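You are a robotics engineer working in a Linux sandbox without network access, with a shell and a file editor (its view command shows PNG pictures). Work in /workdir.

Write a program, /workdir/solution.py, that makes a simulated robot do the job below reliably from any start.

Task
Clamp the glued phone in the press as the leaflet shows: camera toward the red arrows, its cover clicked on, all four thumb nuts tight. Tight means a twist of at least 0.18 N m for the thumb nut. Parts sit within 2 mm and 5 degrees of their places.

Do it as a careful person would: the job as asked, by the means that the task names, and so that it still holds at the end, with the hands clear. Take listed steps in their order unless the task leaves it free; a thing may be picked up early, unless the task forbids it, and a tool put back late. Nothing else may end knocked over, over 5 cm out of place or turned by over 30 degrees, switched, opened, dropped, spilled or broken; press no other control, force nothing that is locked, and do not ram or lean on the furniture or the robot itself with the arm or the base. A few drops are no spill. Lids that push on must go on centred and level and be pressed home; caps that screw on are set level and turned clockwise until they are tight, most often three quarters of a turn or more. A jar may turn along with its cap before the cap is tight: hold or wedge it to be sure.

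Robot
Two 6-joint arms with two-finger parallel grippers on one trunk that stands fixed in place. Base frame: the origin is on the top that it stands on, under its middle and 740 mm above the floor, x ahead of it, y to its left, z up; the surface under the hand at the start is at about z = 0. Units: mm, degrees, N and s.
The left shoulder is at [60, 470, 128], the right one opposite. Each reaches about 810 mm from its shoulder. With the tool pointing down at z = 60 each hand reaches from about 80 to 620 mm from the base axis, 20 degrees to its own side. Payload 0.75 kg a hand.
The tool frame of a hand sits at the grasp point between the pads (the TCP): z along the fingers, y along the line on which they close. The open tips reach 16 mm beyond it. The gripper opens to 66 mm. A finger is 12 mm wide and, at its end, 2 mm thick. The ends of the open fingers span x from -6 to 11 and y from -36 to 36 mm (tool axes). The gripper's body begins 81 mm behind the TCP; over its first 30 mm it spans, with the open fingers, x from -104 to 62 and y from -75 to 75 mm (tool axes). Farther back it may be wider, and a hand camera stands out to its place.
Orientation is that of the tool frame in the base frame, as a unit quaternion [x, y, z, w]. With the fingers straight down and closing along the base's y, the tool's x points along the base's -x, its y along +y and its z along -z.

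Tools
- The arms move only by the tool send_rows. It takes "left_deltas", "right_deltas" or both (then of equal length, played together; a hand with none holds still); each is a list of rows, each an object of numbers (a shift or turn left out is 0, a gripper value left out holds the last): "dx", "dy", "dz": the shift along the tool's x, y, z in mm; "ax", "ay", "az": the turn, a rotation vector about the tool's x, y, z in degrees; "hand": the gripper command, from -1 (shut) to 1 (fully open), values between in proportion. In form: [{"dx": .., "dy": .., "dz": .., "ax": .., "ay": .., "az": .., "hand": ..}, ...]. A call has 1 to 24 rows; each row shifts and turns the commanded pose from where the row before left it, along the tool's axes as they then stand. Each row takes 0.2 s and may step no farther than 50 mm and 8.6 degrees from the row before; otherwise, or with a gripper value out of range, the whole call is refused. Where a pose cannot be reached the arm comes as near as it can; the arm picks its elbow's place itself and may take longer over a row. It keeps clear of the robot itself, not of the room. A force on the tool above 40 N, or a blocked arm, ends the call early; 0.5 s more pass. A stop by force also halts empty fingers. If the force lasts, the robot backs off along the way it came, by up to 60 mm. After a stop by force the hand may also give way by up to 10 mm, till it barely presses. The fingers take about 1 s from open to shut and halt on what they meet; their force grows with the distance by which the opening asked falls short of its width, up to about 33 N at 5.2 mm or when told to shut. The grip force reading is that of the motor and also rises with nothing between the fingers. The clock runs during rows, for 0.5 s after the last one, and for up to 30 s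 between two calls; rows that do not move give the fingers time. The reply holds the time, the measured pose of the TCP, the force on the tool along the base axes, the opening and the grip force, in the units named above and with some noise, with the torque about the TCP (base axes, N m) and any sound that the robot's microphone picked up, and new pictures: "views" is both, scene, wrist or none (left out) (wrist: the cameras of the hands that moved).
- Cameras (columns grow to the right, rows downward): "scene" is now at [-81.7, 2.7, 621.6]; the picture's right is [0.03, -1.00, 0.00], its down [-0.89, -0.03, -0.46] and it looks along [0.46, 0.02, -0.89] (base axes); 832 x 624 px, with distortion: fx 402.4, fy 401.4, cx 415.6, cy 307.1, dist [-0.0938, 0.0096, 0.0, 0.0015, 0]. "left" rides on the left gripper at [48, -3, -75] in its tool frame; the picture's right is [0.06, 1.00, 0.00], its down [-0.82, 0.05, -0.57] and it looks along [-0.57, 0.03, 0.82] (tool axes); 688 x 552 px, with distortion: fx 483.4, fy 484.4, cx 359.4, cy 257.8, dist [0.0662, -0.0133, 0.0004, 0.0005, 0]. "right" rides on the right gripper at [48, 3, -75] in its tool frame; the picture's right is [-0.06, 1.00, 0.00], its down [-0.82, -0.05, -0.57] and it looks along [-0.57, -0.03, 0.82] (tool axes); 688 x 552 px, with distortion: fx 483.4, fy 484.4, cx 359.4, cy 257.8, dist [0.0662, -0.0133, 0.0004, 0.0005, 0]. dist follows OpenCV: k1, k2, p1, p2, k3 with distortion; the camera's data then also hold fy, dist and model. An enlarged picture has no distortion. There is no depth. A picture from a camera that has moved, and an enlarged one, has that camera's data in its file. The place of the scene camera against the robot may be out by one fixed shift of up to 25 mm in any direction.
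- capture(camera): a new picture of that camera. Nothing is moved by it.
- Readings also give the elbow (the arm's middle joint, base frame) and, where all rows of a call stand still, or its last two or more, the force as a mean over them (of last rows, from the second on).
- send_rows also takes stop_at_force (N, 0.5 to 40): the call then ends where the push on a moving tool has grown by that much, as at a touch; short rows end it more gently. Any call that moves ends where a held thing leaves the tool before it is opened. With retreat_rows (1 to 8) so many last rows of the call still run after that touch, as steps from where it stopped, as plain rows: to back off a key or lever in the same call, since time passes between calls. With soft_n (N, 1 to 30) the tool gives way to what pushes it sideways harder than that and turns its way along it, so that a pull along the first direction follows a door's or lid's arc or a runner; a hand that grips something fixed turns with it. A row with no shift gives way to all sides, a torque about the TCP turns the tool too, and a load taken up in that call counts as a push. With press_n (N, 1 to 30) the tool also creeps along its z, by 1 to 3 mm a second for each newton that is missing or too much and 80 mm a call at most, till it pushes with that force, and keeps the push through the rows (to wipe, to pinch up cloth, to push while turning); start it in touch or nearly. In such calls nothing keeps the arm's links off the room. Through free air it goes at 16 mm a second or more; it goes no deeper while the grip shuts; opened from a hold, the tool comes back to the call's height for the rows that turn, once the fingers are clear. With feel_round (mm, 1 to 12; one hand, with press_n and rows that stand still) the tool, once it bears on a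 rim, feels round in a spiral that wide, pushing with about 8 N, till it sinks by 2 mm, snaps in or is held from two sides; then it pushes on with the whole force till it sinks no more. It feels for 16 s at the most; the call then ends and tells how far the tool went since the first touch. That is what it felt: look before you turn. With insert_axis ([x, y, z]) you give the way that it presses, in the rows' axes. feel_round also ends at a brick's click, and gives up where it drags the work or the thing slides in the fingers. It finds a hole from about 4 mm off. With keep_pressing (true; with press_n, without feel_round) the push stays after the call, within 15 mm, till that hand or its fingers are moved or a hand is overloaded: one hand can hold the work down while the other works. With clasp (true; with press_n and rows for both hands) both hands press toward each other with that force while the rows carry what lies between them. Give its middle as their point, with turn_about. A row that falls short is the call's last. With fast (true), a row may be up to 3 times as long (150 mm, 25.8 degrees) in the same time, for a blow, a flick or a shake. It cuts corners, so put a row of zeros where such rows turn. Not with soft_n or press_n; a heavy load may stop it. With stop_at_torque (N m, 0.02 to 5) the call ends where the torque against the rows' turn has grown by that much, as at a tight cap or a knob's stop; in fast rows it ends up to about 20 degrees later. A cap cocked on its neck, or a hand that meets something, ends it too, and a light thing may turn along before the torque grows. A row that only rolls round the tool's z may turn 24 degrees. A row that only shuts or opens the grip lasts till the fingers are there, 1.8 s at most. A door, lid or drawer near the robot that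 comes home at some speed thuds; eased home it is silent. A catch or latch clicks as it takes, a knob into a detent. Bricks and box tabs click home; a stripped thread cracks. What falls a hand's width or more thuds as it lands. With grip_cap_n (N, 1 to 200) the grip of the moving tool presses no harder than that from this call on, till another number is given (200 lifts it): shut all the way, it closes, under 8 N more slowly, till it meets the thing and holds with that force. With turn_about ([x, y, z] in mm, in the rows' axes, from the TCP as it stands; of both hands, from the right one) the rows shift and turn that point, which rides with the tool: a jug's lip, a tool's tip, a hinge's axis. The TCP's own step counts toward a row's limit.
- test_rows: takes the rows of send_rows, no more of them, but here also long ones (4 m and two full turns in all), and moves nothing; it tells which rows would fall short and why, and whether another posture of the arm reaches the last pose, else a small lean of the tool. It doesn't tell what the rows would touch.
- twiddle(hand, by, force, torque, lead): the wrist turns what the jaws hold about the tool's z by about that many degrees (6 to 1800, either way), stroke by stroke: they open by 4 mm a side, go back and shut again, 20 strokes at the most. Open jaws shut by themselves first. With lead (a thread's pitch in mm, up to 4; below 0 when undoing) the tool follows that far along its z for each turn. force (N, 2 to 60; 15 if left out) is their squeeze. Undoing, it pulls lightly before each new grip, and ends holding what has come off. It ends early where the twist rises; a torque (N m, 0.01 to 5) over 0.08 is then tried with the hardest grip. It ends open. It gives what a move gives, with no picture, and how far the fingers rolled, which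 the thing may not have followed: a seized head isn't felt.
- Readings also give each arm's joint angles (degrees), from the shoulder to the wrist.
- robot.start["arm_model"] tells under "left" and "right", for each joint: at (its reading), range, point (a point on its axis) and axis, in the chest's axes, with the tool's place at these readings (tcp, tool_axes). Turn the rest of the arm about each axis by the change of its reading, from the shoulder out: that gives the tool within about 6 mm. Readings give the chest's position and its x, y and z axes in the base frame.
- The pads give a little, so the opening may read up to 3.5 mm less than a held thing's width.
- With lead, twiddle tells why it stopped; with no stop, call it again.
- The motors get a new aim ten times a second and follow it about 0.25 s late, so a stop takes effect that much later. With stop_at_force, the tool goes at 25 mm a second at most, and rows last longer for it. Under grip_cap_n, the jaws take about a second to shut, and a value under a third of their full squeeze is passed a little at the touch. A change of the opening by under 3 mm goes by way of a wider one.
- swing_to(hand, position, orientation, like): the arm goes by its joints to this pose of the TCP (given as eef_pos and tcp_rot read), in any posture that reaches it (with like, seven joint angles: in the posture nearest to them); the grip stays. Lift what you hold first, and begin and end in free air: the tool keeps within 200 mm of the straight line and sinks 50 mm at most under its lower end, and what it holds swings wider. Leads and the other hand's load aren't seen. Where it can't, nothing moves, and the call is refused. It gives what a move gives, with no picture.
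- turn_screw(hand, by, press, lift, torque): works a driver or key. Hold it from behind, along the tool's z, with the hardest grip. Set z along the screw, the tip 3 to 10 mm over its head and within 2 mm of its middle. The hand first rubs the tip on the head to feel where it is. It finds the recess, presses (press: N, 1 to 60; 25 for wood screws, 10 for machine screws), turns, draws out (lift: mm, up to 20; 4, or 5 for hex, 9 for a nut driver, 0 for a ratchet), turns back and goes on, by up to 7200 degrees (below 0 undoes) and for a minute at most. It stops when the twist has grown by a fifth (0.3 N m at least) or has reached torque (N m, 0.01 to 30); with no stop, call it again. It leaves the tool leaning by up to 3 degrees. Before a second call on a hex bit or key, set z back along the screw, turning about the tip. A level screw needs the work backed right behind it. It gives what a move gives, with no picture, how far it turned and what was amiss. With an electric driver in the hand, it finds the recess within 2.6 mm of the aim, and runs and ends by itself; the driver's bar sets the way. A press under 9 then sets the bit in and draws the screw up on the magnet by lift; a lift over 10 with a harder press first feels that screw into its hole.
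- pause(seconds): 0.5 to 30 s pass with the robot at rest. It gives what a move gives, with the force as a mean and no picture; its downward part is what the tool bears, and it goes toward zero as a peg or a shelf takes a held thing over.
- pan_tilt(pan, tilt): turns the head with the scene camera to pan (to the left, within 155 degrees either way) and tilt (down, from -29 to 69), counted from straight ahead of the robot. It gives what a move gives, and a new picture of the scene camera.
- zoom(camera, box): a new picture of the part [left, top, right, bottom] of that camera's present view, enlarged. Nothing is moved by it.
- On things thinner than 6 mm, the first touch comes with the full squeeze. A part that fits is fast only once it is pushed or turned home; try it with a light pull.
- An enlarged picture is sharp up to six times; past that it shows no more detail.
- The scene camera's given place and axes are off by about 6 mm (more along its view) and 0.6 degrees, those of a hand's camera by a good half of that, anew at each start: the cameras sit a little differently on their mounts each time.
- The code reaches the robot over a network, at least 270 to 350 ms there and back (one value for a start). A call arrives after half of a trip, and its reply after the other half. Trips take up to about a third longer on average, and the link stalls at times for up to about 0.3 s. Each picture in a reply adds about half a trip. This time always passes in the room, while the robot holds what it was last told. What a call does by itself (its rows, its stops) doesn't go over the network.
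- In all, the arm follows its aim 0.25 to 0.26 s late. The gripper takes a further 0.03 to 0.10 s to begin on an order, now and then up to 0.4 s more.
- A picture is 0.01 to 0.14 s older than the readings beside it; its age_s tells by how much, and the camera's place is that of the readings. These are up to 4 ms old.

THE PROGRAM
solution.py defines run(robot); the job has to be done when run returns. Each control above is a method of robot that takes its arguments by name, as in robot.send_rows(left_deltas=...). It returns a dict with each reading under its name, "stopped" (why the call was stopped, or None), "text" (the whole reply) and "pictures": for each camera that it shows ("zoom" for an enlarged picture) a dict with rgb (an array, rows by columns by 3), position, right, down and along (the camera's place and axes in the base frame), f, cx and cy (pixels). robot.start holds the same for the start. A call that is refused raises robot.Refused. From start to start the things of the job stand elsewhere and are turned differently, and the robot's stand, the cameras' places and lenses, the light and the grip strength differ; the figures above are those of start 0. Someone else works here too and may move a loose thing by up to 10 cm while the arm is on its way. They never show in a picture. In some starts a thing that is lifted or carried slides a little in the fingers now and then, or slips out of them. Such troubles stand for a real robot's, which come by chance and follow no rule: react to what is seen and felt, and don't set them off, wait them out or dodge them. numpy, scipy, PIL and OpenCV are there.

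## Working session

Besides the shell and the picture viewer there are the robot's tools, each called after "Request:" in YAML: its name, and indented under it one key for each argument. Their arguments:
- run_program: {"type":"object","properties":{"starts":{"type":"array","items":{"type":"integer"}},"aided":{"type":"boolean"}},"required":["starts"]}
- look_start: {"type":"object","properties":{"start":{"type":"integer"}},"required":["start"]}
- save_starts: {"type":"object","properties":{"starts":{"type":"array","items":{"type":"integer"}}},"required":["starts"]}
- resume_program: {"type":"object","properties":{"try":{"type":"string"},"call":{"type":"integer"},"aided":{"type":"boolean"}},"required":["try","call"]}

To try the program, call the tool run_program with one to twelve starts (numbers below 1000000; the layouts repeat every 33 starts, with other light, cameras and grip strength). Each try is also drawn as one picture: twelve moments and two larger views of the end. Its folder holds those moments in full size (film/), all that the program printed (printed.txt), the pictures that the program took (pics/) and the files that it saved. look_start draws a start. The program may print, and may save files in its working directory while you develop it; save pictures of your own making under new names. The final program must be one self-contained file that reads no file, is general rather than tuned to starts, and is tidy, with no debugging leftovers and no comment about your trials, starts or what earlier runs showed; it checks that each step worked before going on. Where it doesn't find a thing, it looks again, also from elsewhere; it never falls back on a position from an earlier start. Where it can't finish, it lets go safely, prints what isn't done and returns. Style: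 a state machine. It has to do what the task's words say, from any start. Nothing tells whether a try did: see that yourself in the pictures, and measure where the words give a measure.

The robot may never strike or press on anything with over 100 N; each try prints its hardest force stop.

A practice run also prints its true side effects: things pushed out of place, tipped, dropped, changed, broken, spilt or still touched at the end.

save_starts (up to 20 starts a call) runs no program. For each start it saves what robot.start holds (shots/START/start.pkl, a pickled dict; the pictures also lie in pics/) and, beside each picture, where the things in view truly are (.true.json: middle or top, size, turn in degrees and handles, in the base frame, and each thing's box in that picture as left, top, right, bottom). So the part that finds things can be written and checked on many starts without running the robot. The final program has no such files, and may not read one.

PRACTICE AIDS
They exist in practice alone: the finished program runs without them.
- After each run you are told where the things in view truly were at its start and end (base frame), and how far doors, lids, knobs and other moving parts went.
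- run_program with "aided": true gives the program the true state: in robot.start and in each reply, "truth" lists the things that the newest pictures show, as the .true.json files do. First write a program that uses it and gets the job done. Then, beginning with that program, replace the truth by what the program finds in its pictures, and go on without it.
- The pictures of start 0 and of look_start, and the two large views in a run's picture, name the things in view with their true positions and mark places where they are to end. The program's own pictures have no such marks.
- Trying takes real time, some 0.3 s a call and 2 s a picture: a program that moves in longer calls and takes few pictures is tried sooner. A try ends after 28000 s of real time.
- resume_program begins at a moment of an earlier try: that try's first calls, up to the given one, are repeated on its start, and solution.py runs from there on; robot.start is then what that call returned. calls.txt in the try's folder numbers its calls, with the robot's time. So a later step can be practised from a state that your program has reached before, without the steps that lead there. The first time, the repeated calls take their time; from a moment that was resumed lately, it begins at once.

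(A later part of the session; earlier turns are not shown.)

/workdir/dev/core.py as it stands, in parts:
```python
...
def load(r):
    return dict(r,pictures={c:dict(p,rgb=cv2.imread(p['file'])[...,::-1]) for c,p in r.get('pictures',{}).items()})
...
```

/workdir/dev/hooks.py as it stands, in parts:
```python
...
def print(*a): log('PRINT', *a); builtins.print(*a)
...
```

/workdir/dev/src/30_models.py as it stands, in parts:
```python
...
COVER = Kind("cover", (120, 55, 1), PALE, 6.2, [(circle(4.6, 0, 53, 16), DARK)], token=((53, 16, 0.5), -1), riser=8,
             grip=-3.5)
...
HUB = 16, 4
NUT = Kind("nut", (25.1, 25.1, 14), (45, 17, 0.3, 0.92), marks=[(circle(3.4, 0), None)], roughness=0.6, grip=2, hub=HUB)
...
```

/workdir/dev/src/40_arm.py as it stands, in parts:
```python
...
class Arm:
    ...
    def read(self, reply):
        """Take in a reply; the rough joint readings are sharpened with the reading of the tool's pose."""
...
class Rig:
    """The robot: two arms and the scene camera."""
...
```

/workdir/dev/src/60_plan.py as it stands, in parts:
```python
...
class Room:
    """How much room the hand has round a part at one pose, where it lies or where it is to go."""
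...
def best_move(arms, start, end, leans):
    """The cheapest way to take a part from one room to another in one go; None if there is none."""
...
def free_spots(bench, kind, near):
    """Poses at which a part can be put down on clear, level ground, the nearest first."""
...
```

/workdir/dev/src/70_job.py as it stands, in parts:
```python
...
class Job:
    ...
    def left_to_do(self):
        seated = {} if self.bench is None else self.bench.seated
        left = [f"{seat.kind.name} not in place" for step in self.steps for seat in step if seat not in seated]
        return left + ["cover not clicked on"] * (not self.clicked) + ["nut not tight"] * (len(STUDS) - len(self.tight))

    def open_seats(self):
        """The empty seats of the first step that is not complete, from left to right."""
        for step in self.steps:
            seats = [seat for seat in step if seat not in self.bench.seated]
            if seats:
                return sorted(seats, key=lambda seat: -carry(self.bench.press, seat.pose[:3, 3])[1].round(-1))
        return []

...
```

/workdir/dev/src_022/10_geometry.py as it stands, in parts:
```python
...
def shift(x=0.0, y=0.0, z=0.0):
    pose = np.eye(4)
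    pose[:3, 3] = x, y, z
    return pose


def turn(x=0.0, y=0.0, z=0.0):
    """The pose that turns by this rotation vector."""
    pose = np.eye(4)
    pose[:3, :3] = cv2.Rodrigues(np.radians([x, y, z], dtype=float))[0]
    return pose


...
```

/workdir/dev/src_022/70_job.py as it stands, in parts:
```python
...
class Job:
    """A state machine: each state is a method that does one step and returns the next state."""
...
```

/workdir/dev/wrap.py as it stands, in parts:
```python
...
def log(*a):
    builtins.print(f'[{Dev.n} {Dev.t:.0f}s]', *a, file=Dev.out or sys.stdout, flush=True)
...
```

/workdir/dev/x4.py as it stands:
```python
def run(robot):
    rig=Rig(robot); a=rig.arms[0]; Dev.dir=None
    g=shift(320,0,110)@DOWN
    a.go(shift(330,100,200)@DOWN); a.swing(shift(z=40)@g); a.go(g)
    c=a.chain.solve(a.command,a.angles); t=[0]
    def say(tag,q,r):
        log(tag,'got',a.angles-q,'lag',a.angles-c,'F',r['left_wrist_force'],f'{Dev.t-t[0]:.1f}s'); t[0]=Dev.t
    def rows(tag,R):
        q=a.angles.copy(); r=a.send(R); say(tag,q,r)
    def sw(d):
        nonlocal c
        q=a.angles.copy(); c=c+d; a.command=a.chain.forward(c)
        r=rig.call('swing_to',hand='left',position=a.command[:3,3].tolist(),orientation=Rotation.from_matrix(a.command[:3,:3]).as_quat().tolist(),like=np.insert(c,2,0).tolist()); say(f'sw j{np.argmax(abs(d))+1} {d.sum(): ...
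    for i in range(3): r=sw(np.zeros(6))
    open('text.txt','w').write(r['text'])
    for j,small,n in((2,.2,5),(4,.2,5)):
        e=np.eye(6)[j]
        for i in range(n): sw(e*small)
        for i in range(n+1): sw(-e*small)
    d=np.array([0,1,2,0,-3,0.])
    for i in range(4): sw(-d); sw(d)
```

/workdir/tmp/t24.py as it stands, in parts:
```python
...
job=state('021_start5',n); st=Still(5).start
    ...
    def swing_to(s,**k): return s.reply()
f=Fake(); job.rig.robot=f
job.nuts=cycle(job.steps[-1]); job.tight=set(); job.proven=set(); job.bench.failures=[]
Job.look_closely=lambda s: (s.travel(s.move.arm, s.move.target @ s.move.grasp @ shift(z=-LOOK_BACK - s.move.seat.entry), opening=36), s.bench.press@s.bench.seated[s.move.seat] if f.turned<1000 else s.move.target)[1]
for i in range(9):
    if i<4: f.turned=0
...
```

```bash
cd /workdir && sed -n '/def straddle/,/# -- States/p' dev/src_021/70_job.py; sed -n '/def tighten/,/def recover/p' dev/src_021/70_job.py; grep -c STOPPED runs/02[0-4]*/log.txt; grep -h -A4 -m3 STOPPED runs/021_start5/log.txt | cut -c1-220
```

```text
    def tighten(self):
        """Run a nut down stroke by stroke with a light grip, draw it up, and see that it is down on its ring."""
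        seat = self.loose_nuts.pop(0)
        self.loose_nuts.append(seat)
        move = self.move = move_in_place(self.bench, seat)
        arm, axis = move.arm, TIP * [0, 0, 1]
        place = self.look_closely()[:3, 3]
        lowest = PLATE_TOP + seat.pose[2, 3] - NUT.top - RING.height + 0.6
        goal = turn(z=heading(move.target @ move.grasp @ DOWN)) @ DOWN
        goal[:3, 3] = *place[:2], max(place[2] - NUT.top - 5, lowest + 3) + TIP[2]
        arm.go(shift(z=4) @ goal, pace=15)
        arm.settle(goal, axis, 1, 10, 1.5, 6)
        for stroke in range(12):
            if np.hypot(*arm.miss(goal, axis)[:2]) > 4 or carry(arm.tool, axis)[2] < lowest:
                raise Setback("the hand is out of place at the nut")
            arm.roll_to(-STROKE, open_width(NUT))
            twist = arm.roll_to(STROKE - 30, 0, grip_cap_n=LIGHT_GRIP, stop_at_torque=0.1)
            if not self.grips():
                raise Setback("the fingers lost the nut")
            if (twist > SNUG or arm.rolled < STROKE - 33 or stroke > 7) and self.draw_up():
                self.let_go()
                if self.look_closely()[2, 3] > PLATE_TOP + seat.pose[2, 3] + 3:
                    raise Setback("the nut is stuck above its ring")
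                self.loose_nuts.remove(seat)
                return self.survey
        raise Setback("the nut does not come tight")

    def recover(self):
runs/020_start0/log.txt:1
runs/020_start10/log.txt:1
runs/020_start12/log.txt:1
runs/020_start5/log.txt:0
runs/021_start0/log.txt:0
runs/021_start10/log.txt:6
runs/021_start12/log.txt:5
runs/021_start18/log.txt:1
runs/021_start24/log.txt:1
runs/021_start28/log.txt:6
runs/021_start4/log.txt:5
runs/021_start5/log.txt:5
runs/022_start0/log.txt:38
runs/022_start18/log.txt:34
runs/022_start24/log.txt:26
runs/022_start29/log.txt:1
runs/022_start3/log.txt:0
runs/022_start30/log.txt:31
runs/022_start4/log.txt:49
runs/022_start9/log.txt:31
runs/023_start18/log.txt:0
runs/024_start9/log.txt:0
[599 1359s] STOPPED send_rows stopped in row 10 (right hand): the torque grew by the amount asked; the commanded pose is now the measured one
[599 1359s]    roll_to 130 at 7 twist -0.04 w 23.5 tip-in-press [ 35.87 -47.38  37.75] TRUE [272.0, -24.0, 68.0] yaw 44.0 tilt 0
[600 1360s]    set_opening 0 -> 23.1
[601 1362s]    roll_to 10 at 10 twist 0.27 w 23.1 tip-in-press [ 35.88 -47.33  37.66] TRUE [272.0, -24.0, 68.0] yaw 44.0 tilt 0
[602 1363s]    roll_to 12 at 12 twist 0.33 w 23.1 tip-in-press [ 35.67 -47.40  37.66] TRUE [272.0, -24.0, 68.0] yaw 44.0 tilt 0
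--
[637 1451s] STOPPED send_rows stopped in row 10 (right hand): the torque grew by the amount asked; the commanded pose is now the measured one
[637 1451s]    roll_to 130 at 18 twist -0.17 w 21.8 tip-in-press [-33.52 -47.72  35.79] TRUE [272.0, -24.0, 66.0] yaw 21.0 tilt 0
[638 1452s]    set_opening 0 -> 21.7
[639 1453s]    roll_to 21 at 21 twist 0.35 w 21.7 tip-in-press [-33.55 -47.76  35.67] TRUE [272.0, -24.0, 66.0] yaw 20.0 tilt 0
[640 1455s]    roll_to 23 at 23 twist 0.44 w 21.7 tip-in-press [-33.47 -47.78  35.67] TRUE [272.0, -24.0, 66.0] yaw 19.0 tilt 0
--
[653 1485s] STOPPED send_rows stopped in row 13 (left hand): the torque grew by the amount asked; the commanded pose is now the measured one
[653 1485s]    roll_to 130 at 72 twist -0.12 w 21.6 tip-in-press [-36.13  48.01  34.35] TRUE [271.0, 72.0, 65.0] yaw -115.0 tilt 0
[654 1486s]    set_opening 0 -> 21.3
[655 1488s]    roll_to 74 at 74 twist 0.09 w 21.3 tip-in-press [-36.16  48.02  34.25] TRUE [271.0, 72.0, 65.0] yaw -116.0 tilt 0
[656 1489s]    roll_to 77 at 77 twist 0.14 w 21.3 tip-in-press [-36.21  47.99  34.15] TRUE [271.0, 72.0, 65.0] yaw -118.0 tilt 0
```

```bash
cd /workdir && python3 - <<'EOF'
s=open('tmp/t24.py').read()
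s=s.replace("job.nuts=cycle(job.steps[-1]); job.tight=set(); job.proven=set(); job.bench.failures=[]","job.tight=set(); job.bench.failures=[]")
s=s[:s.index('for i in range(9)')]+'''for i in range(4):
    f.turned=0; f.k=0; job.tighten(); print(i,f.turned,f.k,len(job.tight),job.left_to_do())
'''
open('tmp/t24.py','w').write(s)
EOF
grep -m1 "== tighten" runs/021_start5/log.txt; ls runs/021_start5/states | sort -n | tail -12 | tr '\n' ' '
cat > dev/x7.py <<'EOF'

# ---- experiment: pace/stop per nut; flipped nut; cover flat
import pickle
def _is(robot, *ns):
    return any(np.allclose(pickle.load(open(f'/workdir/shots/{n}/start.pkl', 'rb'))['left_eef_pos'], robot.start['left_eef_pos'], atol=0.3)
               and np.allclose(pickle.load(open(f'/workdir/shots/{n}/start.pkl', 'rb'))['right_eef_pos'], robot.start['right_eef_pos'], atol=0.3) for n in ns)
class X: invert = 0; flip = False; cover = False; job = None; order = 0
_run0 = run
def run(robot):
    X.flip, X.cover = _is(robot, 14, 16), _is(robot, 8, 13)
    X.order = int(abs(robot.start['left_eef_pos'][0]) * 10) % 4
    log('EXPERIMENT', X.flip, X.cover, X.order)
    _run0(robot)
_rwr = right_way_round
def right_way_round(view, kind, pose, blockers):
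    r = _rwr(view, kind, pose, blockers)
    if kind is NUT and X.invert > 0:
        return pose @ shift(z=HUB[1]) @ turn(y=180) if r is pose else pose
    return r
_choose = Job.choose
def _ch(s, overview):
    seats = s.open_seats()
    if X.flip and seats[0].kind is NUT and len(seats) == 1: X.flip = False; X.invert = 2; log('INVERT')
    if X.invert and s.setbacks > 1: X.invert = 0; log('INVERT OFF')
    ok = _choose(s, overview)
    if ok and X.cover and seats[0].kind is COVER:
        X.cover = False; b = s.bench
        for spot in islice(free_spots(b, COVER, np.array([200.0, 130.0])), 12):
            m = best_move(s.rig.arms, Room(b, COVER, s.move.source, True), Room(b, COVER, shift(z=4) @ spot, False), (0,))
            if m is not None: s.move = m; log('COVER FLAT'); break
    return ok
Job.choose = _ch
_sd = Job.set_down
def set_down(s):
    r = _sd(s)
    if s.move.kind is NUT and X.invert: X.invert -= 1
    return r
Job.set_down = set_down
_ti = Job.tighten
def tighten(s):
    global PACE, STOP
    PACE, STOP = ((13.2, 0.08), (6.5, 0.08), (13.2, 0.04), (6.5, 0.04))[(len(s.tight) + X.order) % 4]
    log('PARAMS', PACE, STOP)
    return _ti(s)
Job.tighten = tighten
EOF
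cat dev/build.py
```

```text
[496 974s] == tighten 
619.pkl 621.pkl 624.pkl 646.pkl 648.pkl 666.pkl 668.pkl 673.pkl 691.pkl 693.pkl 709.pkl 711.pkl #!/usr/bin/env python3
# build.py final | dev | <experiment.py>
import glob,sys,os
what=sys.argv[1]
text='\n\n'.join(open(f).read() for f in sorted(glob.glob('/workdir/dev/src/*.py'))).replace('Rotation\n\n\n#','Rotation\n\n#')
if what not in('final','dev'): text+='\n\n'+open(what).read()
if what!='final':
    text+=open('/workdir/dev/wrap.py').read()
    if os.path.exists('/workdir/dev/hooks.py'): text+=open('/workdir/dev/hooks.py').read()
compile(text,'solution.py','exec')
open('/workdir/solution.py','w').write(text); print(len(text.split('\n')),'lines')
```

```bash
cd /workdir && python3 tmp/t24.py 496; cat tmp/o2.txt; python3 dev/build.py dev/x7.py; mkdir -p dev/src_025 && cp dev/src/* dev/src_025/
```

```text
15 press y 25.0  green pad: l c1.1 l0;  phone: l c1.1 l0;  cover: l c1.1 l0;  orange pad: l c1.3 l0 t10;  sleeve: r c4.1 l12; rR[120 -80] c6.7 l45 t89; r c2.2 l0; r c1.6 l0;  bar: r c2.1 l12; r c0.9 l0;  ring: l c1.8 l12; l c0.4 l0; r c0.7 l0; r c0.1 l0;  nut: l c0.2 l0; rR[150  20] c0.0 l0;
18 press y 25.0  green pad: l c1.1 l0;  phone: l c1.1 l0;  cover: l c1.1 l0;  orange pad: l c1.2 l0;  sleeve: l c1.7 l0; l c1.7 l0; r c2.9 l12; r c1.6 l0;  bar: r c2.1 l12; r c1.0 l0;  ring: l c2.2 l12; rR[150   0] c1.1 l0 t25; r c0.8 l0; r c0.3 l0;  nut: r c2.8 l12; rR[150   0] c0.0 l0;
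19 press y 25.0  green pad: l c1.1 l0;  phone: l c1.1 l0;  cover: l c1.1 l0;  orange pad: l c1.0 l0;  sleeve: l c1.8 l0; l c2.3 l0; r c2.2 l0; r c2.1 l0;  bar: r c2.1 l12; r c0.9 l0;  ring: l c0.9 l0; rR[150  10] c1.8 l12; r c0.6 l0; r c1.7 l12;  nut: l c1.5 l12; rR[150  10] c0.1 l0;
21 press y 75.0  green pad: l c0.9 l0;  phone: l c0.9 l0;  cover: l c0.9 l0;  orange pad: l c1.0 l0;  sleeve: l c1.6 l0; rR[160 -30] c0.3 l0; r c3.4 l12; rR[160 -30] c2.9 l24;  bar: r c3.8 l24; r c2.6 l12;  ring: l c0.1 l0; lR[150 -40] c1.9 l12 t31; r c1.9 l12; r c0.9 l0;  nut: rR[150 -40] c0.8 l0; rR[150 -40] c0.0 l0;
24 press y 25.0  green pad: l c1.1 l0;  phone: l c1.1 l0;  cover: l c1.1 l0;  orange pad: l c1.6 l0 t12;  sleeve: lR[130   0] c7.8 l90 t89; rR[130   0] c0.0 l0; r c2.2 l0; r c1.7 l0;  bar: r c2.0 l12; r c0.8 l0;  ring: l c1.7 l0; l c2.2 l12; r c1.7 l12; r c0.1 l0;  nut: l c1.5 l12; l c1.7 l12;
28 press y 25.0  green pad: l c1.1 l0;  phone: l c1.1 l0;  cover: l c1.1 l0;  orange pad: l c1.0 l0;  sleeve: l c2.4 l0; l c3.6 l12; r c2.2 l0; r c1.6 l0;  bar: r c2.1 l12; r c0.9 l0;  ring: l c0.1 l0; rR[130 -10] c1.7 l12; r c0.6 l0; r c1.7 l12;  nut: rR[130 -20] c0.8 l0 t21; rR[130 -20] c0.0 l0;
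2089 linesTraceback (most recent call last):
  File "/workdir/tmp/t24.py", line 28, in <module>
    f.turned=0; f.k=0; job.tighten(); print(i,f.turned,f.k,len(job.tight),job.left_to_do())
                       ~~~~~~~~~~~^^
  File "/workdir/dev/src/70_job.py", line 415, in tighten
    self.screw_down(self.look_closely()[:3, 3])
                    ~~~~~~~~~~~~~~~~~^^
  File "/workdir/tmp/t24.py", line 26, in <lambda>
    Job.look_closely=lambda s: (s.travel(s.move.arm, s.move.target @ s.move.grasp @ shift(z=-LOOK_BACK - s.move.seat.entry), opening=36), s.bench.press@s.bench.seated[s.move.seat] if f.turned<1000 else s.move.target)[1]
                                ~~~~~~~~^^^^^^^^^^^^^^^^^^^^^^^^^^^^^^^^^^^^^^^^^^^^^^^^^^^^^^^^^^^^^^^^^^^^^^^^^^^^^^^^^^^^^^^^^^^^^^^^
  File "/workdir/dev/src/70_job.py", line 94, in travel
    arm.go(*goals, goal, **options)
    ~~~~~~^^^^^^^^^^^^^^^^^^^^^^^^^
  File "/workdir/dev/src/40_arm.py", line 206, in go
    self.drive(self.way(goals, pace), **options)
    ~~~~~~~~~~^^^^^^^^^^^^^^^^^^^^^^^^^^^^^^^^^^
  File "/workdir/dev/src/40_arm.py", line 189, in drive
    for angles in np.clip(steps, *self.chain.ends):
                                  ^^^^^^^^^^^^^^^
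AttributeError: 'Chain' object has no attribute 'ends'
```

```bash
cd /workdir && sed -i 's/^f=Fake()/for a,b in zip(job.rig.arms,Job(Still(5)).rig.arms): a.chain.ends=b.chain.ends\nf=Fake()/' tmp/t24.py && python3 tmp/t24.py 496
```

```text
0 2322.1153435866877 28 1 ['nut not tight', 'nut not tight', 'nut not tight']
1 2321.999662053966 28 2 ['nut not tight', 'nut not tight']
2 2322.1153435866877 28 3 ['nut not tight']
3 2322.0438143306988 28 4 []
```

Request:
run_program:
  starts: [3,29,30,18,8,13,14,16,17,20,22,25]
  aided: true

```text
start 3: the program ran to its end; ended at 1681 s after 783 calls; force stops 0; side effects: none; picture: runs/025_start3/film.png
truly, at the start (base frame, mm): green press pad middle [263.0, 167.0, 17.0], turned -90.0 degrees; glued phone middle [407.0, 167.0, 18.0], turned -90.0 degrees; orange press pad middle [431.0, 314.0, 11.0], turned -123.0 degrees; press bar middle [386.0, -128.0, 11.0], turned -100.0 degrees; press bar middle [445.0, -161.0, 11.0], turned -90.0 degrees; stop sleeve middle [183.0, -300.0, 12.0], turned 87.0 degrees; buffer ring middle [257.0, -179.0, 10.0], turned 26.0 degrees; stop sleeve middle [157.0, 125.0, 12.0], turned 148.0 degrees; buffer ring middle [468.0, 2.0, 10.0], turned -148.0 degrees; stop sleeve middle [202.0, 7.0, 18.0], turned -28.0 degrees; buffer ring middle [318.0, -128.0, 10.0], turned -143.0 degrees; stop sleeve middle [479.0, -214.0, 18.0], turned 180.0 degrees; buffer ring middle [93.0, -137.0, 4.0], turned 85.0 degrees; white phone cover middle [263.0, 270.0, 15.0], turned -90.0 degrees; thumb nut middle [336.0, -209.0, 13.0], turned 19.0 degrees; thumb nut middle [423.0, 27.0, 13.0], turned 69.0 degrees
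truly, at the end (base frame, mm): green press pad middle [309.0, 27.0, 19.0], turned -91.0 degrees; glued phone middle [310.0, 26.0, 26.0], turned -90.0 degrees; orange press pad middle [309.0, 27.0, 35.0], turned -91.0 degrees; press bar middle [345.0, 26.0, 46.0], turned -91.0 degrees; press bar middle [274.0, 27.0, 46.0], turned -91.0 degrees; stop sleeve middle [273.0, -21.0, 28.0], turned 157.0 degrees; buffer ring middle [274.0, -20.0, 55.0], turned 88.0 degrees; stop sleeve middle [274.0, 75.0, 28.0], turned 167.0 degrees; buffer ring middle [274.0, 75.0, 55.0], turned -144.0 degrees; stop sleeve middle [344.0, 74.0, 28.0], turned -32.0 degrees; buffer ring middle [345.0, 74.0, 55.0], turned -142.0 degrees; stop sleeve middle [343.0, -22.0, 28.0], turned -109.0 degrees; buffer ring middle [343.0, -21.0, 55.0], turned 84.0 degrees; white phone cover middle [310.0, 26.0, 30.0], turned -91.0 degrees; thumb nut middle [274.0, -21.0, 66.0], turned 17.0 degrees; thumb nut middle [275.0, 75.0, 66.0], turned 31.0 degrees
Done: the phone is clamped and all four nuts are tight.

start 29: the program ran to its end; ended at 1952 s after 862 calls; force stops 0; side effects: none; picture: runs/025_start29/film.png
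truly, at the start (base frame, mm): green press pad middle [263.0, 167.0, 17.0], turned -90.0 degrees; glued phone middle [407.0, 167.0, 18.0], turned -90.0 degrees; orange press pad middle [465.0, 321.0, 11.0], turned -116.0 degrees; press bar middle [389.0, -161.0, 11.0], turned -90.0 degrees; press bar middle [492.0, -243.0, 10.0], turned -159.0 degrees; stop sleeve middle [142.0, -328.0, 12.0], turned 135.0 degrees; buffer ring middle [187.0, 94.0, 9.0], turned 168.0 degrees; stop sleeve middle [127.0, -241.0, 12.0], turned -145.0 degrees; buffer ring middle [314.0, -87.0, 10.0], turned 34.0 degrees; stop sleeve middle [217.0, -107.0, 18.0], turned 127.0 degrees; buffer ring middle [173.0, -107.0, 4.0], turned -118.0 degrees; stop sleeve middle [94.0, -107.0, 12.0], turned 61.0 degrees; buffer ring middle [190.0, -148.0, 10.0], turned 114.0 degrees; white phone cover middle [263.0, 270.0, 15.0], turned -90.0 degrees; thumb nut middle [277.0, -239.0, 13.0], turned -141.0 degrees; thumb nut middle [446.0, 54.0, 13.0], turned 94.0 degrees
truly, at the end (base frame, mm): green press pad middle [310.0, 26.0, 19.0], turned -91.0 degrees; glued phone middle [310.0, 25.0, 26.0], turned -91.0 degrees; orange press pad middle [310.0, 26.0, 35.0], turned -91.0 degrees; press bar middle [345.0, 25.0, 46.0], turned -91.0 degrees; press bar middle [274.0, 26.0, 46.0], turned -91.0 degrees; stop sleeve middle [274.0, -22.0, 28.0], turned 9.0 degrees; buffer ring middle [276.0, 74.0, 55.0], turned -62.0 degrees; stop sleeve middle [344.0, -23.0, 28.0], turned -12.0 degrees; buffer ring middle [346.0, 74.0, 55.0], turned 51.0 degrees; stop sleeve middle [346.0, 73.0, 28.0], turned 120.0 degrees; buffer ring middle [345.0, -22.0, 55.0], turned -62.0 degrees; stop sleeve middle [276.0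, 75.0, 28.0], turned 106.0 degrees; buffer ring middle [274.0, -22.0, 55.0], turned 98.0 degrees; white phone cover middle [310.0, 25.0, 30.0], turned -91.0 degrees; thumb nut middle [274.0, -22.0, 66.0], turned -168.0 degrees; thumb nut middle [275.0, 74.0, 66.0], turned 35.0 degrees
Setback in fetch: the fingers did not close on the ring.
Setback in insert: the left arm stopped: stopped in row 5 (left hand): the held thing left the tool; the commanded pose is now the measured one.
Setback in tighten: the hand does not come to rest at the nut.
Setback in tighten: the hand does not come to rest at the nut.
Done: the phone is clamped and all four nuts are tight.

start 30: the program ran to its end; ended at 1666 s after 722 calls; force stops 0; side effects: none; picture: runs/025_start30/film.png
truly, at the start (base frame, mm): green press pad middle [263.0, 167.0, 17.0], turned -90.0 degrees; glued phone middle [407.0, 167.0, 18.0], turned -90.0 degrees; orange press pad middle [501.0, 304.0, 9.0], turned -21.0 degrees; press bar middle [389.0, -161.0, 11.0], turned -90.0 degrees; press bar middle [445.0, -161.0, 11.0], turned -90.0 degrees; stop sleeve middle [453.0, -273.0, 18.0], turned -30.0 degrees; buffer ring middle [425.0, 78.0, 10.0], turned 136.0 degrees; stop sleeve middle [134.0, -200.0, 12.0], turned -130.0 degrees; buffer ring middle [414.0, -4.0, 10.0], turned 168.0 degrees; stop sleeve middle [207.0, 61.0, 18.0], turned -101.0 degrees; buffer ring middle [279.0, -70.0, 10.0], turned 106.0 degrees; stop sleeve middle [282.0, -110.0, 18.0], turned -13.0 degrees; buffer ring middle [191.0, -227.0, 10.0], turned 62.0 degrees; white phone cover middle [263.0, 270.0, 15.0], turned -90.0 degrees; thumb nut middle [131.0, 162.0, 7.0], turned -170.0 degrees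; thumb nut middle [288.0, -245.0, 13.0], turned 9.0 degrees
truly, at the end (base frame, mm): green press pad middle [309.0, 24.0, 19.0], turned -91.0 degrees; glued phone middle [310.0, 24.0, 26.0], turned -91.0 degrees; orange press pad middle [309.0, 25.0, 35.0], turned -91.0 degrees; press bar middle [345.0, 24.0, 46.0], turned -91.0 degrees; press bar middle [274.0, 25.0, 46.0], turned -91.0 degrees; stop sleeve middle [273.0, -23.0, 28.0], turned -1.0 degrees; buffer ring middle [274.0, 73.0, 55.0], turned 119.0 degrees; stop sleeve middle [344.0, -24.0, 28.0], turned -128.0 degrees; buffer ring middle [345.0, 72.0, 55.0], turned 129.0 degrees; stop sleeve middle [275.0, 73.0, 28.0], turned -96.0 degrees; buffer ring middle [344.0, -24.0, 55.0], turned 106.0 degrees; stop sleeve middle [345.0, 72.0, 28.0], turned 3.0 degrees; buffer ring middle [273.0, -24.0, 55.0], turned 63.0 degrees; white phone cover middle [310.0, 24.0, 30.0], turned -91.0 degrees; thumb nut middle [275.0, 73.0, 66.0], turned -172.0 degrees; thumb nut middle [274.0, -23.0, 66.0], turned 28.0 degrees
Done: the phone is clamped and all four nuts are tight.

start 18: the program ran to its end; ended at 1930 s after 908 calls; force stops 0; side effects: none; picture: runs/025_start18/film.png
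truly, at the start (base frame, mm): green press pad middle [263.0, 167.0, 17.0], turned -90.0 degrees; glued phone middle [407.0, 167.0, 18.0], turned -90.0 degrees; orange press pad middle [386.0, 285.0, 11.0], turned 159.0 degrees; press bar middle [409.0, -132.0, 11.0], turned 92.0 degrees; press bar middle [464.0, -147.0, 11.0], turned 90.0 degrees; stop sleeve middle [182.0, 230.0, 12.0], turned 102.0 degrees; buffer ring middle [293.0, -149.0, 10.0], turned 120.0 degrees; stop sleeve middle [105.0, 84.0, 12.0], turned 43.0 degrees; buffer ring middle [435.0, 7.0, 10.0], turned 67.0 degrees; stop sleeve middle [374.0, -243.0, 18.0], turned -161.0 degrees; buffer ring middle [269.0, -226.0, 10.0], turned 127.0 degrees; stop sleeve middle [194.0, 50.0, 18.0], turned -77.0 degrees; buffer ring middle [182.0, -128.0, 7.0], turned 47.0 degrees; white phone cover middle [263.0, 270.0, 15.0], turned -90.0 degrees; thumb nut middle [76.0, -202.0, 7.0], turned -49.0 degrees; thumb nut middle [334.0, -74.0, 13.0], turned -126.0 degrees
truly, at the end (base frame, mm): green press pad middle [308.0, 26.0, 19.0], turned -92.0 degrees; glued phone middle [308.0, 26.0, 26.0], turned -92.0 degrees; orange press pad middle [308.0, 27.0, 35.0], turned -92.0 degrees; press bar middle [344.0, 25.0, 46.0], turned 88.0 degrees; press bar middle [273.0, 27.0, 46.0], turned 88.0 degrees; stop sleeve middle [275.0, 76.0, 28.0], turned 95.0 degrees; buffer ring middle [343.0, -22.0, 55.0], turned 74.0 degrees; stop sleeve middle [345.0, 73.0, 28.0], turned 34.0 degrees; buffer ring middle [274.0, 76.0, 55.0], turned 50.0 degrees; stop sleeve middle [271.0, -20.0, 28.0], turned -139.0 degrees; buffer ring middle [271.0, -20.0, 55.0], turned 71.0 degrees; stop sleeve middle [342.0, -22.0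, 28.0], turned -86.0 degrees; buffer ring middle [345.0, 73.0, 55.0], turned -5.0 degrees; white phone cover middle [308.0, 26.0, 30.0], turned -91.0 degrees; thumb nut middle [272.0, -20.0, 66.0], turned -105.0 degrees; thumb nut middle [275.0, 76.0, 66.0], turned 171.0 degrees
Setback in tighten: the nut does not come tight.
Done: the phone is clamped and all four nuts are tight.

start 8: the program ran to its end; ended at 1823 s after 802 calls; force stops 0; side effects: none; picture: runs/025_start8/film.png
truly, at the start (base frame, mm): green press pad middle [263.0, 167.0, 17.0], turned -90.0 degrees; glued phone middle [407.0, 167.0, 18.0], turned -90.0 degrees; orange press pad middle [432.0, 283.0, 11.0], turned -133.0 degrees; press bar middle [389.0, -161.0, 11.0], turned -90.0 degrees; press bar middle [260.0, -155.0, 11.0], turned 176.0 degrees; stop sleeve middle [138.0, -161.0, 12.0], turned -37.0 degrees; buffer ring middle [270.0, -262.0, 10.0], turned -87.0 degrees; stop sleeve middle [223.0, -98.0, 18.0], turned -111.0 degrees; buffer ring middle [449.0, 95.0, 10.0], turned -60.0 degrees; stop sleeve middle [153.0, -78.0, 12.0], turned -159.0 degrees; buffer ring middle [181.0, -250.0, 4.0], turned -156.0 degrees; stop sleeve middle [77.0, -264.0, 12.0], turned 116.0 degrees; buffer ring middle [548.0, -232.0, 4.0], turned -130.0 degrees; white phone cover middle [263.0, 270.0, 15.0], turned -90.0 degrees; thumb nut middle [462.0, -288.0, 7.0], turned -179.0 degrees; thumb nut middle [198.0, 21.0, 13.0], turned 19.0 degrees
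truly, at the end (base frame, mm): green press pad middle [310.0, 24.0, 19.0], turned -91.0 degrees; glued phone middle [310.0, 24.0, 26.0], turned -91.0 degrees; orange press pad middle [310.0, 25.0, 35.0], turned -91.0 degrees; press bar middle [275.0, 24.0, 46.0], turned -91.0 degrees; press bar middle [345.0, 23.0, 46.0], turned -91.0 degrees; stop sleeve middle [344.0, -25.0, 28.0], turned -37.0 degrees; buffer ring middle [274.0, -23.0, 55.0], turned -96.0 degrees; stop sleeve middle [346.0, 72.0, 28.0], turned -107.0 degrees; buffer ring middle [276.0, 72.0, 55.0], turned -67.0 degrees; stop sleeve middle [276.0, 73.0, 28.0], turned -126.0 degrees; buffer ring middle [345.0, -25.0, 55.0], turned -95.0 degrees; stop sleeve middle [274.0, -24.0, 28.0], turned -35.0 degrees; buffer ring middle [346.0, 71.0, 55.0], turned -68.0 degrees; white phone cover middle [310.0, 24.0, 30.0], turned -91.0 degrees; thumb nut middle [344.0, -24.0, 66.0], turned 150.0 degrees; thumb nut middle [346.0, 72.0, 66.0], turned 8.0 degrees
Setback in tighten: the hand does not come to rest at the nut.
Setback in tighten: the hand does not come to rest at the nut.
Done: the phone is clamped and all four nuts are tight.

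start 13: the program ran to its end; ended at 1903 s after 872 calls; force stops 0; side effects: none; picture: runs/025_start13/film.png
truly, at the start (base frame, mm): green press pad middle [263.0, 217.0, 17.0], turned -90.0 degrees; glued phone middle [407.0, 217.0, 18.0], turned -90.0 degrees; orange press pad middle [394.0, 335.0, 11.0], turned -144.0 degrees; press bar middle [403.0, -81.0, 11.0], turned 92.0 degrees; press bar middle [452.0, -68.0, 11.0], turned 82.0 degrees; stop sleeve middle [282.0, -213.0, 18.0], turned 153.0 degrees; buffer ring middle [130.0, -107.0, 4.0], turned 35.0 degrees; stop sleeve middle [162.0, 113.0, 12.0], turned 159.0 degrees; buffer ring middle [146.0, -60.0, 4.0], turned -24.0 degrees; stop sleeve middle [216.0, -303.0, 12.0], turned 71.0 degrees; buffer ring middle [442.0, 65.0, 10.0], turned -129.0 degrees; stop sleeve middle [277.0, -61.0, 18.0], turned 36.0 degrees; buffer ring middle [544.0, -174.0, 4.0], turned -5.0 degrees; white phone cover middle [263.0, 320.0, 15.0], turned -90.0 degrees; thumb nut middle [350.0, -144.0, 13.0], turned 174.0 degrees; thumb nut middle [153.0, -8.0, 7.0], turned 137.0 degrees
truly, at the end (base frame, mm): green press pad middle [310.0, 77.0, 19.0], turned -91.0 degrees; glued phone middle [311.0, 76.0, 26.0], turned -91.0 degrees; orange press pad middle [310.0, 77.0, 35.0], turned -91.0 degrees; press bar middle [275.0, 78.0, 46.0], turned 89.0 degrees; press bar middle [346.0, 76.0, 46.0], turned 88.0 degrees; stop sleeve middle [345.0, 28.0, 28.0], turned 173.0 degrees; buffer ring middle [344.0, 28.0, 55.0], turned 32.0 degrees; stop sleeve middle [346.0, 125.0, 28.0], turned 157.0 degrees; buffer ring middle [346.0, 123.0, 55.0], turned -20.0 degrees; stop sleeve middle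 [274.0, 30.0, 28.0], turned -152.0 degrees; buffer ring middle [276.0, 125.0, 55.0], turned -145.0 degrees; stop sleeve middle [276.0, 126.0, 28.0], turned 17.0 degrees; buffer ring middle [274.0, 30.0, 55.0], turned 141.0 degrees; white phone cover middle [311.0, 76.0, 30.0], turned -91.0 degrees; thumb nut middle [344.0, 28.0, 66.0], turned -177.0 degrees; thumb nut middle [346.0, 124.0, 66.0], turned 107.0 degrees
Setback in fetch: the sleeve does not lie as it was seen.
Setback in insert: the bar does not go into its place.
Setback in tighten: the hand does not come to rest at the nut.
Done: the phone is clamped and all four nuts are tight.

start 14: the program ran to its end; ended at 2237 s after 997 calls; force stops 0; side effects: none; picture: runs/025_start14/film.png
truly, at the start (base frame, mm): green press pad middle [263.0, 167.0, 17.0], turned -90.0 degrees; glued phone middle [407.0, 167.0, 18.0], turned -90.0 degrees; orange press pad middle [403.0, 294.0, 11.0], turned -60.0 degrees; press bar middle [389.0, -161.0, 11.0], turned -90.0 degrees; press bar middle [305.0, -162.0, 11.0], turned -179.0 degrees; stop sleeve middle [197.0, 66.0, 18.0], turned 21.0 degrees; buffer ring middle [464.0, 2.0, 10.0], turned 43.0 degrees; stop sleeve middle [112.0, 13.0, 12.0], turned -10.0 degrees; buffer ring middle [206.0, -313.0, 4.0], turned 108.0 degrees; stop sleeve middle [458.0, -59.0, 18.0], turned 90.0 degrees; buffer ring middle [290.0, -121.0, 10.0], turned -175.0 degrees; stop sleeve middle [254.0, -250.0, 18.0], turned 100.0 degrees; buffer ring middle [42.0, -175.0, 4.0], turned 21.0 degrees; white phone cover middle [263.0, 270.0, 15.0], turned -90.0 degrees; thumb nut middle [142.0, -113.0, 7.0], turned -33.0 degrees; thumb nut middle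 [94.0, 62.0, 7.0], turned -129.0 degrees
truly, at the end (base frame, mm): green press pad middle [310.0, 26.0, 19.0], turned -91.0 degrees; glued phone middle [310.0, 26.0, 26.0], turned -91.0 degrees; orange press pad middle [308.0, 24.0, 35.0], turned -91.0 degrees; press bar middle [345.0, 26.0, 46.0], turned -92.0 degrees; press bar middle [275.0, 28.0, 46.0], turned -91.0 degrees; stop sleeve middle [276.0, 76.0, 28.0], turned 24.0 degrees; buffer ring middle [276.0, 76.0, 55.0], turned 49.0 degrees; stop sleeve middle [347.0, 74.0, 28.0], turned -53.0 degrees; buffer ring middle [274.0, -20.0, 55.0], turned 47.0 degrees; stop sleeve middle [344.0, -22.0, 28.0], turned 119.0 degrees; buffer ring middle [347.0, 74.0, 55.0], turned -146.0 degrees; stop sleeve middle [274.0, -20.0, 28.0], turned 105.0 degrees; buffer ring middle [344.0, -22.0, 55.0], turned 6.0 degrees; white phone cover middle [310.0, 26.0, 30.0], turned -91.0 degrees; thumb nut middle [344.0, -22.0, 66.0], turned -60.0 degrees; thumb nut middle [276.0, 75.0, 66.0], turned -107.0 degrees
Setback in fetch: the nut does not lie as it was seen.
Setback in search: no nut that can be taken is to be seen.
Setback in search: no nut that can be taken is to be seen.
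Setback in tighten: the hand does not come to rest at the nut.
Setback in straighten: the fingers did not close on the orange pad.
Setback in tighten: the hand does not come to rest at the nut.
Not done: orange pad out of place.

start 16: the program ran to its end; ended at 2228 s after 982 calls; force stops 0; side effects: none; picture: runs/025_start16/film.png
truly, at the start (base frame, mm): green press pad middle [263.0, 167.0, 17.0], turned -90.0 degrees; glued phone middle [407.0, 167.0, 18.0], turned -90.0 degrees; orange press pad middle [389.0, 292.0, 11.0], turned 136.0 degrees; press bar middle [361.0, -84.0, 11.0], turned -179.0 degrees; press bar middle [445.0, -161.0, 11.0], turned -90.0 degrees; stop sleeve middle [443.0, -311.0, 12.0], turned -80.0 degrees; buffer ring middle [396.0, -251.0, 10.0], turned 26.0 degrees; stop sleeve middle [412.0, 8.0, 18.0], turned -99.0 degrees; buffer ring middle [439.0, 60.0, 10.0], turned 106.0 degrees; stop sleeve middle [408.0, -149.0, 18.0], turned -27.0 degrees; buffer ring middle [440.0, -264.0, 10.0], turned -10.0 degrees; stop sleeve middle [334.0, -186.0, 18.0], turned 30.0 degrees; buffer ring middle [71.0, -140.0, 4.0], turned -71.0 degrees; white phone cover middle [263.0, 270.0, 15.0], turned -90.0 degrees; thumb nut middle [73.0, -226.0, 7.0], turned -176.0 degrees; thumb nut middle [81.0, -57.0, 7.0], turned 144.0 degrees
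truly, at the end (base frame, mm): green press pad middle [309.0, 25.0, 19.0], turned -91.0 degrees; glued phone middle [309.0, 25.0, 26.0], turned -91.0 degrees; orange press pad middle [308.0, 25.0, 35.0], turned 90.0 degrees; press bar middle [344.0, 24.0, 46.0], turned -91.0 degrees; press bar middle [273.0, 25.0, 46.0], turned -91.0 degrees; stop sleeve middle [273.0, -22.0, 28.0], turned -37.0 degrees; buffer ring middle [344.0, -24.0, 55.0], turned 68.0 degrees; stop sleeve middle [275.0, 74.0, 28.0], turned -76.0 degrees; buffer ring middle [275.0, 74.0, 55.0], turned 77.0 degrees; stop sleeve middle [345.0, 72.0, 28.0], turned 7.0 degrees; buffer ring middle [272.0, -22.0, 55.0], turned 39.0 degrees; stop sleeve middle [344.0, -23.0, 28.0], turned 51.0 degrees; buffer ring middle [345.0, 72.0, 55.0], turned -101.0 degrees; white phone cover middle [309.0, 25.0, 30.0], turned -91.0 degrees; thumb nut middle [273.0, -22.0, 66.0], turned -123.0 degrees; thumb nut middle [275.0, 74.0, 66.0], turned -154.0 degrees
Setback in fetch: the sleeve does not lie as it was seen.
Setback in search: no nut that can be taken is to be seen.
Setback in search: no nut that can be taken is to be seen.
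Setback in tighten: the hand does not come to rest at the nut.
Setback in tighten: the hand does not come to rest at the nut.
Setback in tighten: the nut does not come tight.
Done: the phone is clamped and all four nuts are tight.

start 17: the program ran to its end; ended at 2002 s after 912 calls; force stops 0; side effects: none; picture: runs/025_start17/film.png
truly, at the start (base frame, mm): green press pad middle [263.0, 167.0, 17.0], turned -90.0 degrees; glued phone middle [407.0, 167.0, 18.0], turned -90.0 degrees; orange press pad middle [410.0, 316.0, 11.0], turned 29.0 degrees; press bar middle [402.0, -148.0, 11.0], turned 92.0 degrees; press bar middle [445.0, -161.0, 11.0], turned -90.0 degrees; stop sleeve middle [131.0, 104.0, 12.0], turned -143.0 degrees; buffer ring middle [183.0, -365.0, 4.0], turned -111.0 degrees; stop sleeve middle [275.0, -254.0, 18.0], turned -122.0 degrees; buffer ring middle [328.0, -127.0, 10.0], turned -18.0 degrees; stop sleeve middle [422.0, -45.0, 18.0], turned -81.0 degrees; buffer ring middle [44.0, -147.0, 4.0], turned -175.0 degrees; stop sleeve middle [407.0, -259.0, 18.0], turned 109.0 degrees; buffer ring middle [443.0, 57.0, 10.0], turned 70.0 degrees; white phone cover middle [263.0, 270.0, 15.0], turned -90.0 degrees; thumb nut middle [135.0, -114.0, 7.0], turned -156.0 degrees; thumb nut middle [253.0, -92.0, 13.0], turned -134.0 degrees
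truly, at the end (base frame, mm): green press pad middle [309.0, 24.0, 19.0], turned -91.0 degrees; glued phone middle [309.0, 23.0, 26.0], turned -91.0 degrees; orange press pad middle [308.0, 23.0, 35.0], turned 89.0 degrees; press bar middle [344.0, 22.0, 46.0], turned -92.0 degrees; press bar middle [274.0, 24.0, 46.0], turned -92.0 degrees; stop sleeve middle [274.0, 72.0, 28.0], turned -133.0 degrees; buffer ring middle [273.0, -25.0, 55.0], turned 172.0 degrees; stop sleeve middle [343.0, -26.0, 28.0], turned -96.0 degrees; buffer ring middle [345.0, 71.0, 55.0], turned -11.0 degrees; stop sleeve middle [345.0, 70.0, 28.0], turned -52.0 degrees; buffer ring middle [343.0, -26.0, 55.0], turned 152.0 degrees; stop sleeve middle [273.0, -24.0, 28.0], turned 127.0 degrees; buffer ring middle [274.0, 72.0, 55.0], turned 51.0 degrees; white phone cover middle [309.0, 23.0, 30.0], turned -91.0 degrees; thumb nut middle [273.0, -24.0, 66.0], turned 164.0 degrees; thumb nut middle [343.0, -25.0, 66.0], turned -104.0 degrees
Setback in tighten: the nut does not come tight.
Done: the phone is clamped and all four nuts are tight.

start 20: the program ran to its end; ended at 1905 s after 877 calls; force stops 0; side effects: none; picture: runs/025_start20/film.png
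truly, at the start (base frame, mm): green press pad middle [263.0, 167.0, 17.0], turned -90.0 degrees; glued phone middle [407.0, 167.0, 18.0], turned -90.0 degrees; orange press pad middle [471.0, 313.0, 11.0], turned 119.0 degrees; press bar middle [389.0, -161.0, 11.0], turned -90.0 degrees; press bar middle [435.0, -122.0, 11.0], turned -96.0 degrees; stop sleeve middle [476.0, -77.0, 18.0], turned -92.0 degrees; buffer ring middle [76.0, -18.0, 4.0], turned -124.0 degrees; stop sleeve middle [412.0, 86.0, 18.0], turned 112.0 degrees; buffer ring middle [353.0, -128.0, 10.0], turned -21.0 degrees; stop sleeve middle [226.0, -110.0, 18.0], turned -76.0 degrees; buffer ring middle [163.0, -24.0, 4.0], turned 134.0 degrees; stop sleeve middle [87.0, -108.0, 12.0], turned 10.0 degrees; buffer ring middle [326.0, -230.0, 10.0], turned 38.0 degrees; white phone cover middle [263.0, 270.0, 15.0], turned -90.0 degrees; thumb nut middle [152.0, 131.0, 7.0], turned -33.0 degrees; thumb nut middle [187.0, -329.0, 7.0], turned 121.0 degrees
truly, at the end (base frame, mm): green press pad middle [309.0, 25.0, 19.0], turned -91.0 degrees; glued phone middle [309.0, 25.0, 26.0], turned -91.0 degrees; orange press pad middle [309.0, 26.0, 35.0], turned 89.0 degrees; press bar middle [273.0, 25.0, 46.0], turned -91.0 degrees; press bar middle [344.0, 25.0, 46.0], turned -91.0 degrees; stop sleeve middle [273.0, -22.0, 28.0], turned -159.0 degrees; buffer ring middle [274.0, 74.0, 55.0], turned -168.0 degrees; stop sleeve middle [274.0, 73.0, 28.0], turned 102.0 degrees; buffer ring middle [342.0, -23.0, 55.0], turned 6.0 degrees; stop sleeve middle [344.0, 72.0, 28.0], turned -46.0 degrees; buffer ring middle [344.0, 72.0, 55.0], turned 98.0 degrees; stop sleeve middle [342.0,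 -23.0, 28.0], turned 3.0 degrees; buffer ring middle [273.0, -23.0, 55.0], turned 52.0 degrees; white phone cover middle [309.0, 25.0, 30.0], turned -91.0 degrees; thumb nut middle [274.0, 74.0, 66.0], turned -45.0 degrees; thumb nut middle [273.0, -22.0, 66.0], turned 0.0 degrees
Setback in tighten: the hand does not come to rest at the nut.
Done: the phone is clamped and all four nuts are tight.

start 22: the program ran to its end; ended at 2015 s after 943 calls; force stops 0; side effects: none; picture: runs/025_start22/film.png
truly, at the start (base frame, mm): green press pad middle [263.0, 217.0, 17.0], turned -90.0 degrees; glued phone middle [407.0, 217.0, 18.0], turned -90.0 degrees; orange press pad middle [434.0, 323.0, 11.0], turned 28.0 degrees; press bar middle [389.0, -111.0, 11.0], turned -90.0 degrees; press bar middle [427.0, -163.0, 11.0], turned -87.0 degrees; stop sleeve middle [166.0, 117.0, 12.0], turned -48.0 degrees; buffer ring middle [231.0, -127.0, 10.0], turned -169.0 degrees; stop sleeve middle [259.0, -210.0, 18.0], turned 24.0 degrees; buffer ring middle [103.0, -175.0, 4.0], turned 61.0 degrees; stop sleeve middle [206.0, -175.0, 18.0], turned -57.0 degrees; buffer ring middle [277.0, -20.0, 10.0], turned -172.0 degrees; stop sleeve middle [168.0, 42.0, 12.0], turned 156.0 degrees; buffer ring middle [460.0, -68.0, 10.0], turned -81.0 degrees; white phone cover middle [263.0, 320.0, 15.0], turned -90.0 degrees; thumb nut middle [129.0, -87.0, 7.0], turned -83.0 degrees; thumb nut middle [156.0, 167.0, 7.0], turned 2.0 degrees
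truly, at the end (base frame, mm): green press pad middle [310.0, 77.0, 19.0], turned -91.0 degrees; glued phone middle [310.0, 77.0, 26.0], turned -91.0 degrees; orange press pad middle [310.0, 78.0, 35.0], turned 89.0 degrees; press bar middle [345.0, 77.0, 46.0], turned -91.0 degrees; press bar middle [275.0, 77.0, 46.0], turned -92.0 degrees; stop sleeve middle [276.0, 126.0, 28.0], turned -35.0 degrees; buffer ring middle [344.0, 29.0, 55.0], turned -164.0 degrees; stop sleeve middle [274.0, 30.0, 28.0], turned 27.0 degrees; buffer ring middle [274.0, 30.0, 55.0], turned 39.0 degrees; stop sleeve middle [344.0, 29.0, 28.0], turned -39.0 degrees; buffer ring middle [347.0, 125.0, 55.0], turned -173.0 degrees; stop sleeve middle [346.0, 125.0, 28.0], turned 160.0 degrees; buffer ring middle [276.0, 126.0, 55.0], turned -19.0 degrees; white phone cover middle [310.0, 77.0, 30.0], turned -91.0 degrees; thumb nut middle [344.0, 29.0, 66.0], turned -106.0 degrees; thumb nut middle [346.0, 125.0, 66.0], turned -35.0 degrees
Setback in tighten: the nut does not come tight.
Setback in tighten: the nut does not come tight.
Done: the phone is clamped and all four nuts are tight.

start 25: the program ran to its end; ended at 1821 s after 817 calls; force stops 0; side effects: none; picture: runs/025_start25/film.png
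truly, at the start (base frame, mm): green press pad middle [263.0, 167.0, 17.0], turned -90.0 degrees; glued phone middle [407.0, 167.0, 18.0], turned -90.0 degrees; orange press pad middle [454.0, 307.0, 11.0], turned 57.0 degrees; press bar middle [389.0, -161.0, 11.0], turned -90.0 degrees; press bar middle [445.0, -161.0, 11.0], turned -90.0 degrees; stop sleeve middle [83.0, 20.0, 12.0], turned 51.0 degrees; buffer ring middle [483.0, -218.0, 9.0], turned 101.0 degrees; stop sleeve middle [268.0, -241.0, 18.0], turned 174.0 degrees; buffer ring middle [159.0, -18.0, 4.0], turned -129.0 degrees; stop sleeve middle [210.0, 79.0, 18.0], turned 1.0 degrees; buffer ring middle [213.0, -174.0, 10.0], turned 180.0 degrees; stop sleeve middle [350.0, -172.0, 18.0], turned -87.0 degrees; buffer ring middle [398.0, -66.0, 10.0], turned 112.0 degrees; white phone cover middle [263.0, 270.0, 15.0], turned -90.0 degrees; thumb nut middle [411.0, -264.0, 13.0], turned 139.0 degrees; thumb nut middle [139.0, 127.0, 7.0], turned 66.0 degrees
truly, at the end (base frame, mm): green press pad middle [308.0, 25.0, 19.0], turned -91.0 degrees; glued phone middle [309.0, 24.0, 26.0], turned -91.0 degrees; orange press pad middle [308.0, 24.0, 35.0], turned 88.0 degrees; press bar middle [344.0, 24.0, 46.0], turned -91.0 degrees; press bar middle [274.0, 26.0, 46.0], turned -92.0 degrees; stop sleeve middle [344.0, 72.0, 28.0], turned -118.0 degrees; buffer ring middle [343.0, -24.0, 55.0], turned -142.0 degrees; stop sleeve middle [343.0, -25.0, 28.0], turned -152.0 degrees; buffer ring middle [274.0, 74.0, 55.0], turned -121.0 degrees; stop sleeve middle [274.0, 74.0, 28.0], turned 7.0 degrees; buffer ring middle [272.0, -22.0, 55.0], turned 127.0 degrees; stop sleeve middle [272.0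, -23.0, 28.0], turned -72.0 degrees; buffer ring middle [345.0, 72.0, 55.0], turned 126.0 degrees; white phone cover middle [309.0, 24.0, 30.0], turned -91.0 degrees; thumb nut middle [343.0, -24.0, 66.0], turned 167.0 degrees; thumb nut middle [274.0, 73.0, 66.0], turned 69.0 degrees
Done: the phone is clamped and all four nuts are tight.
```

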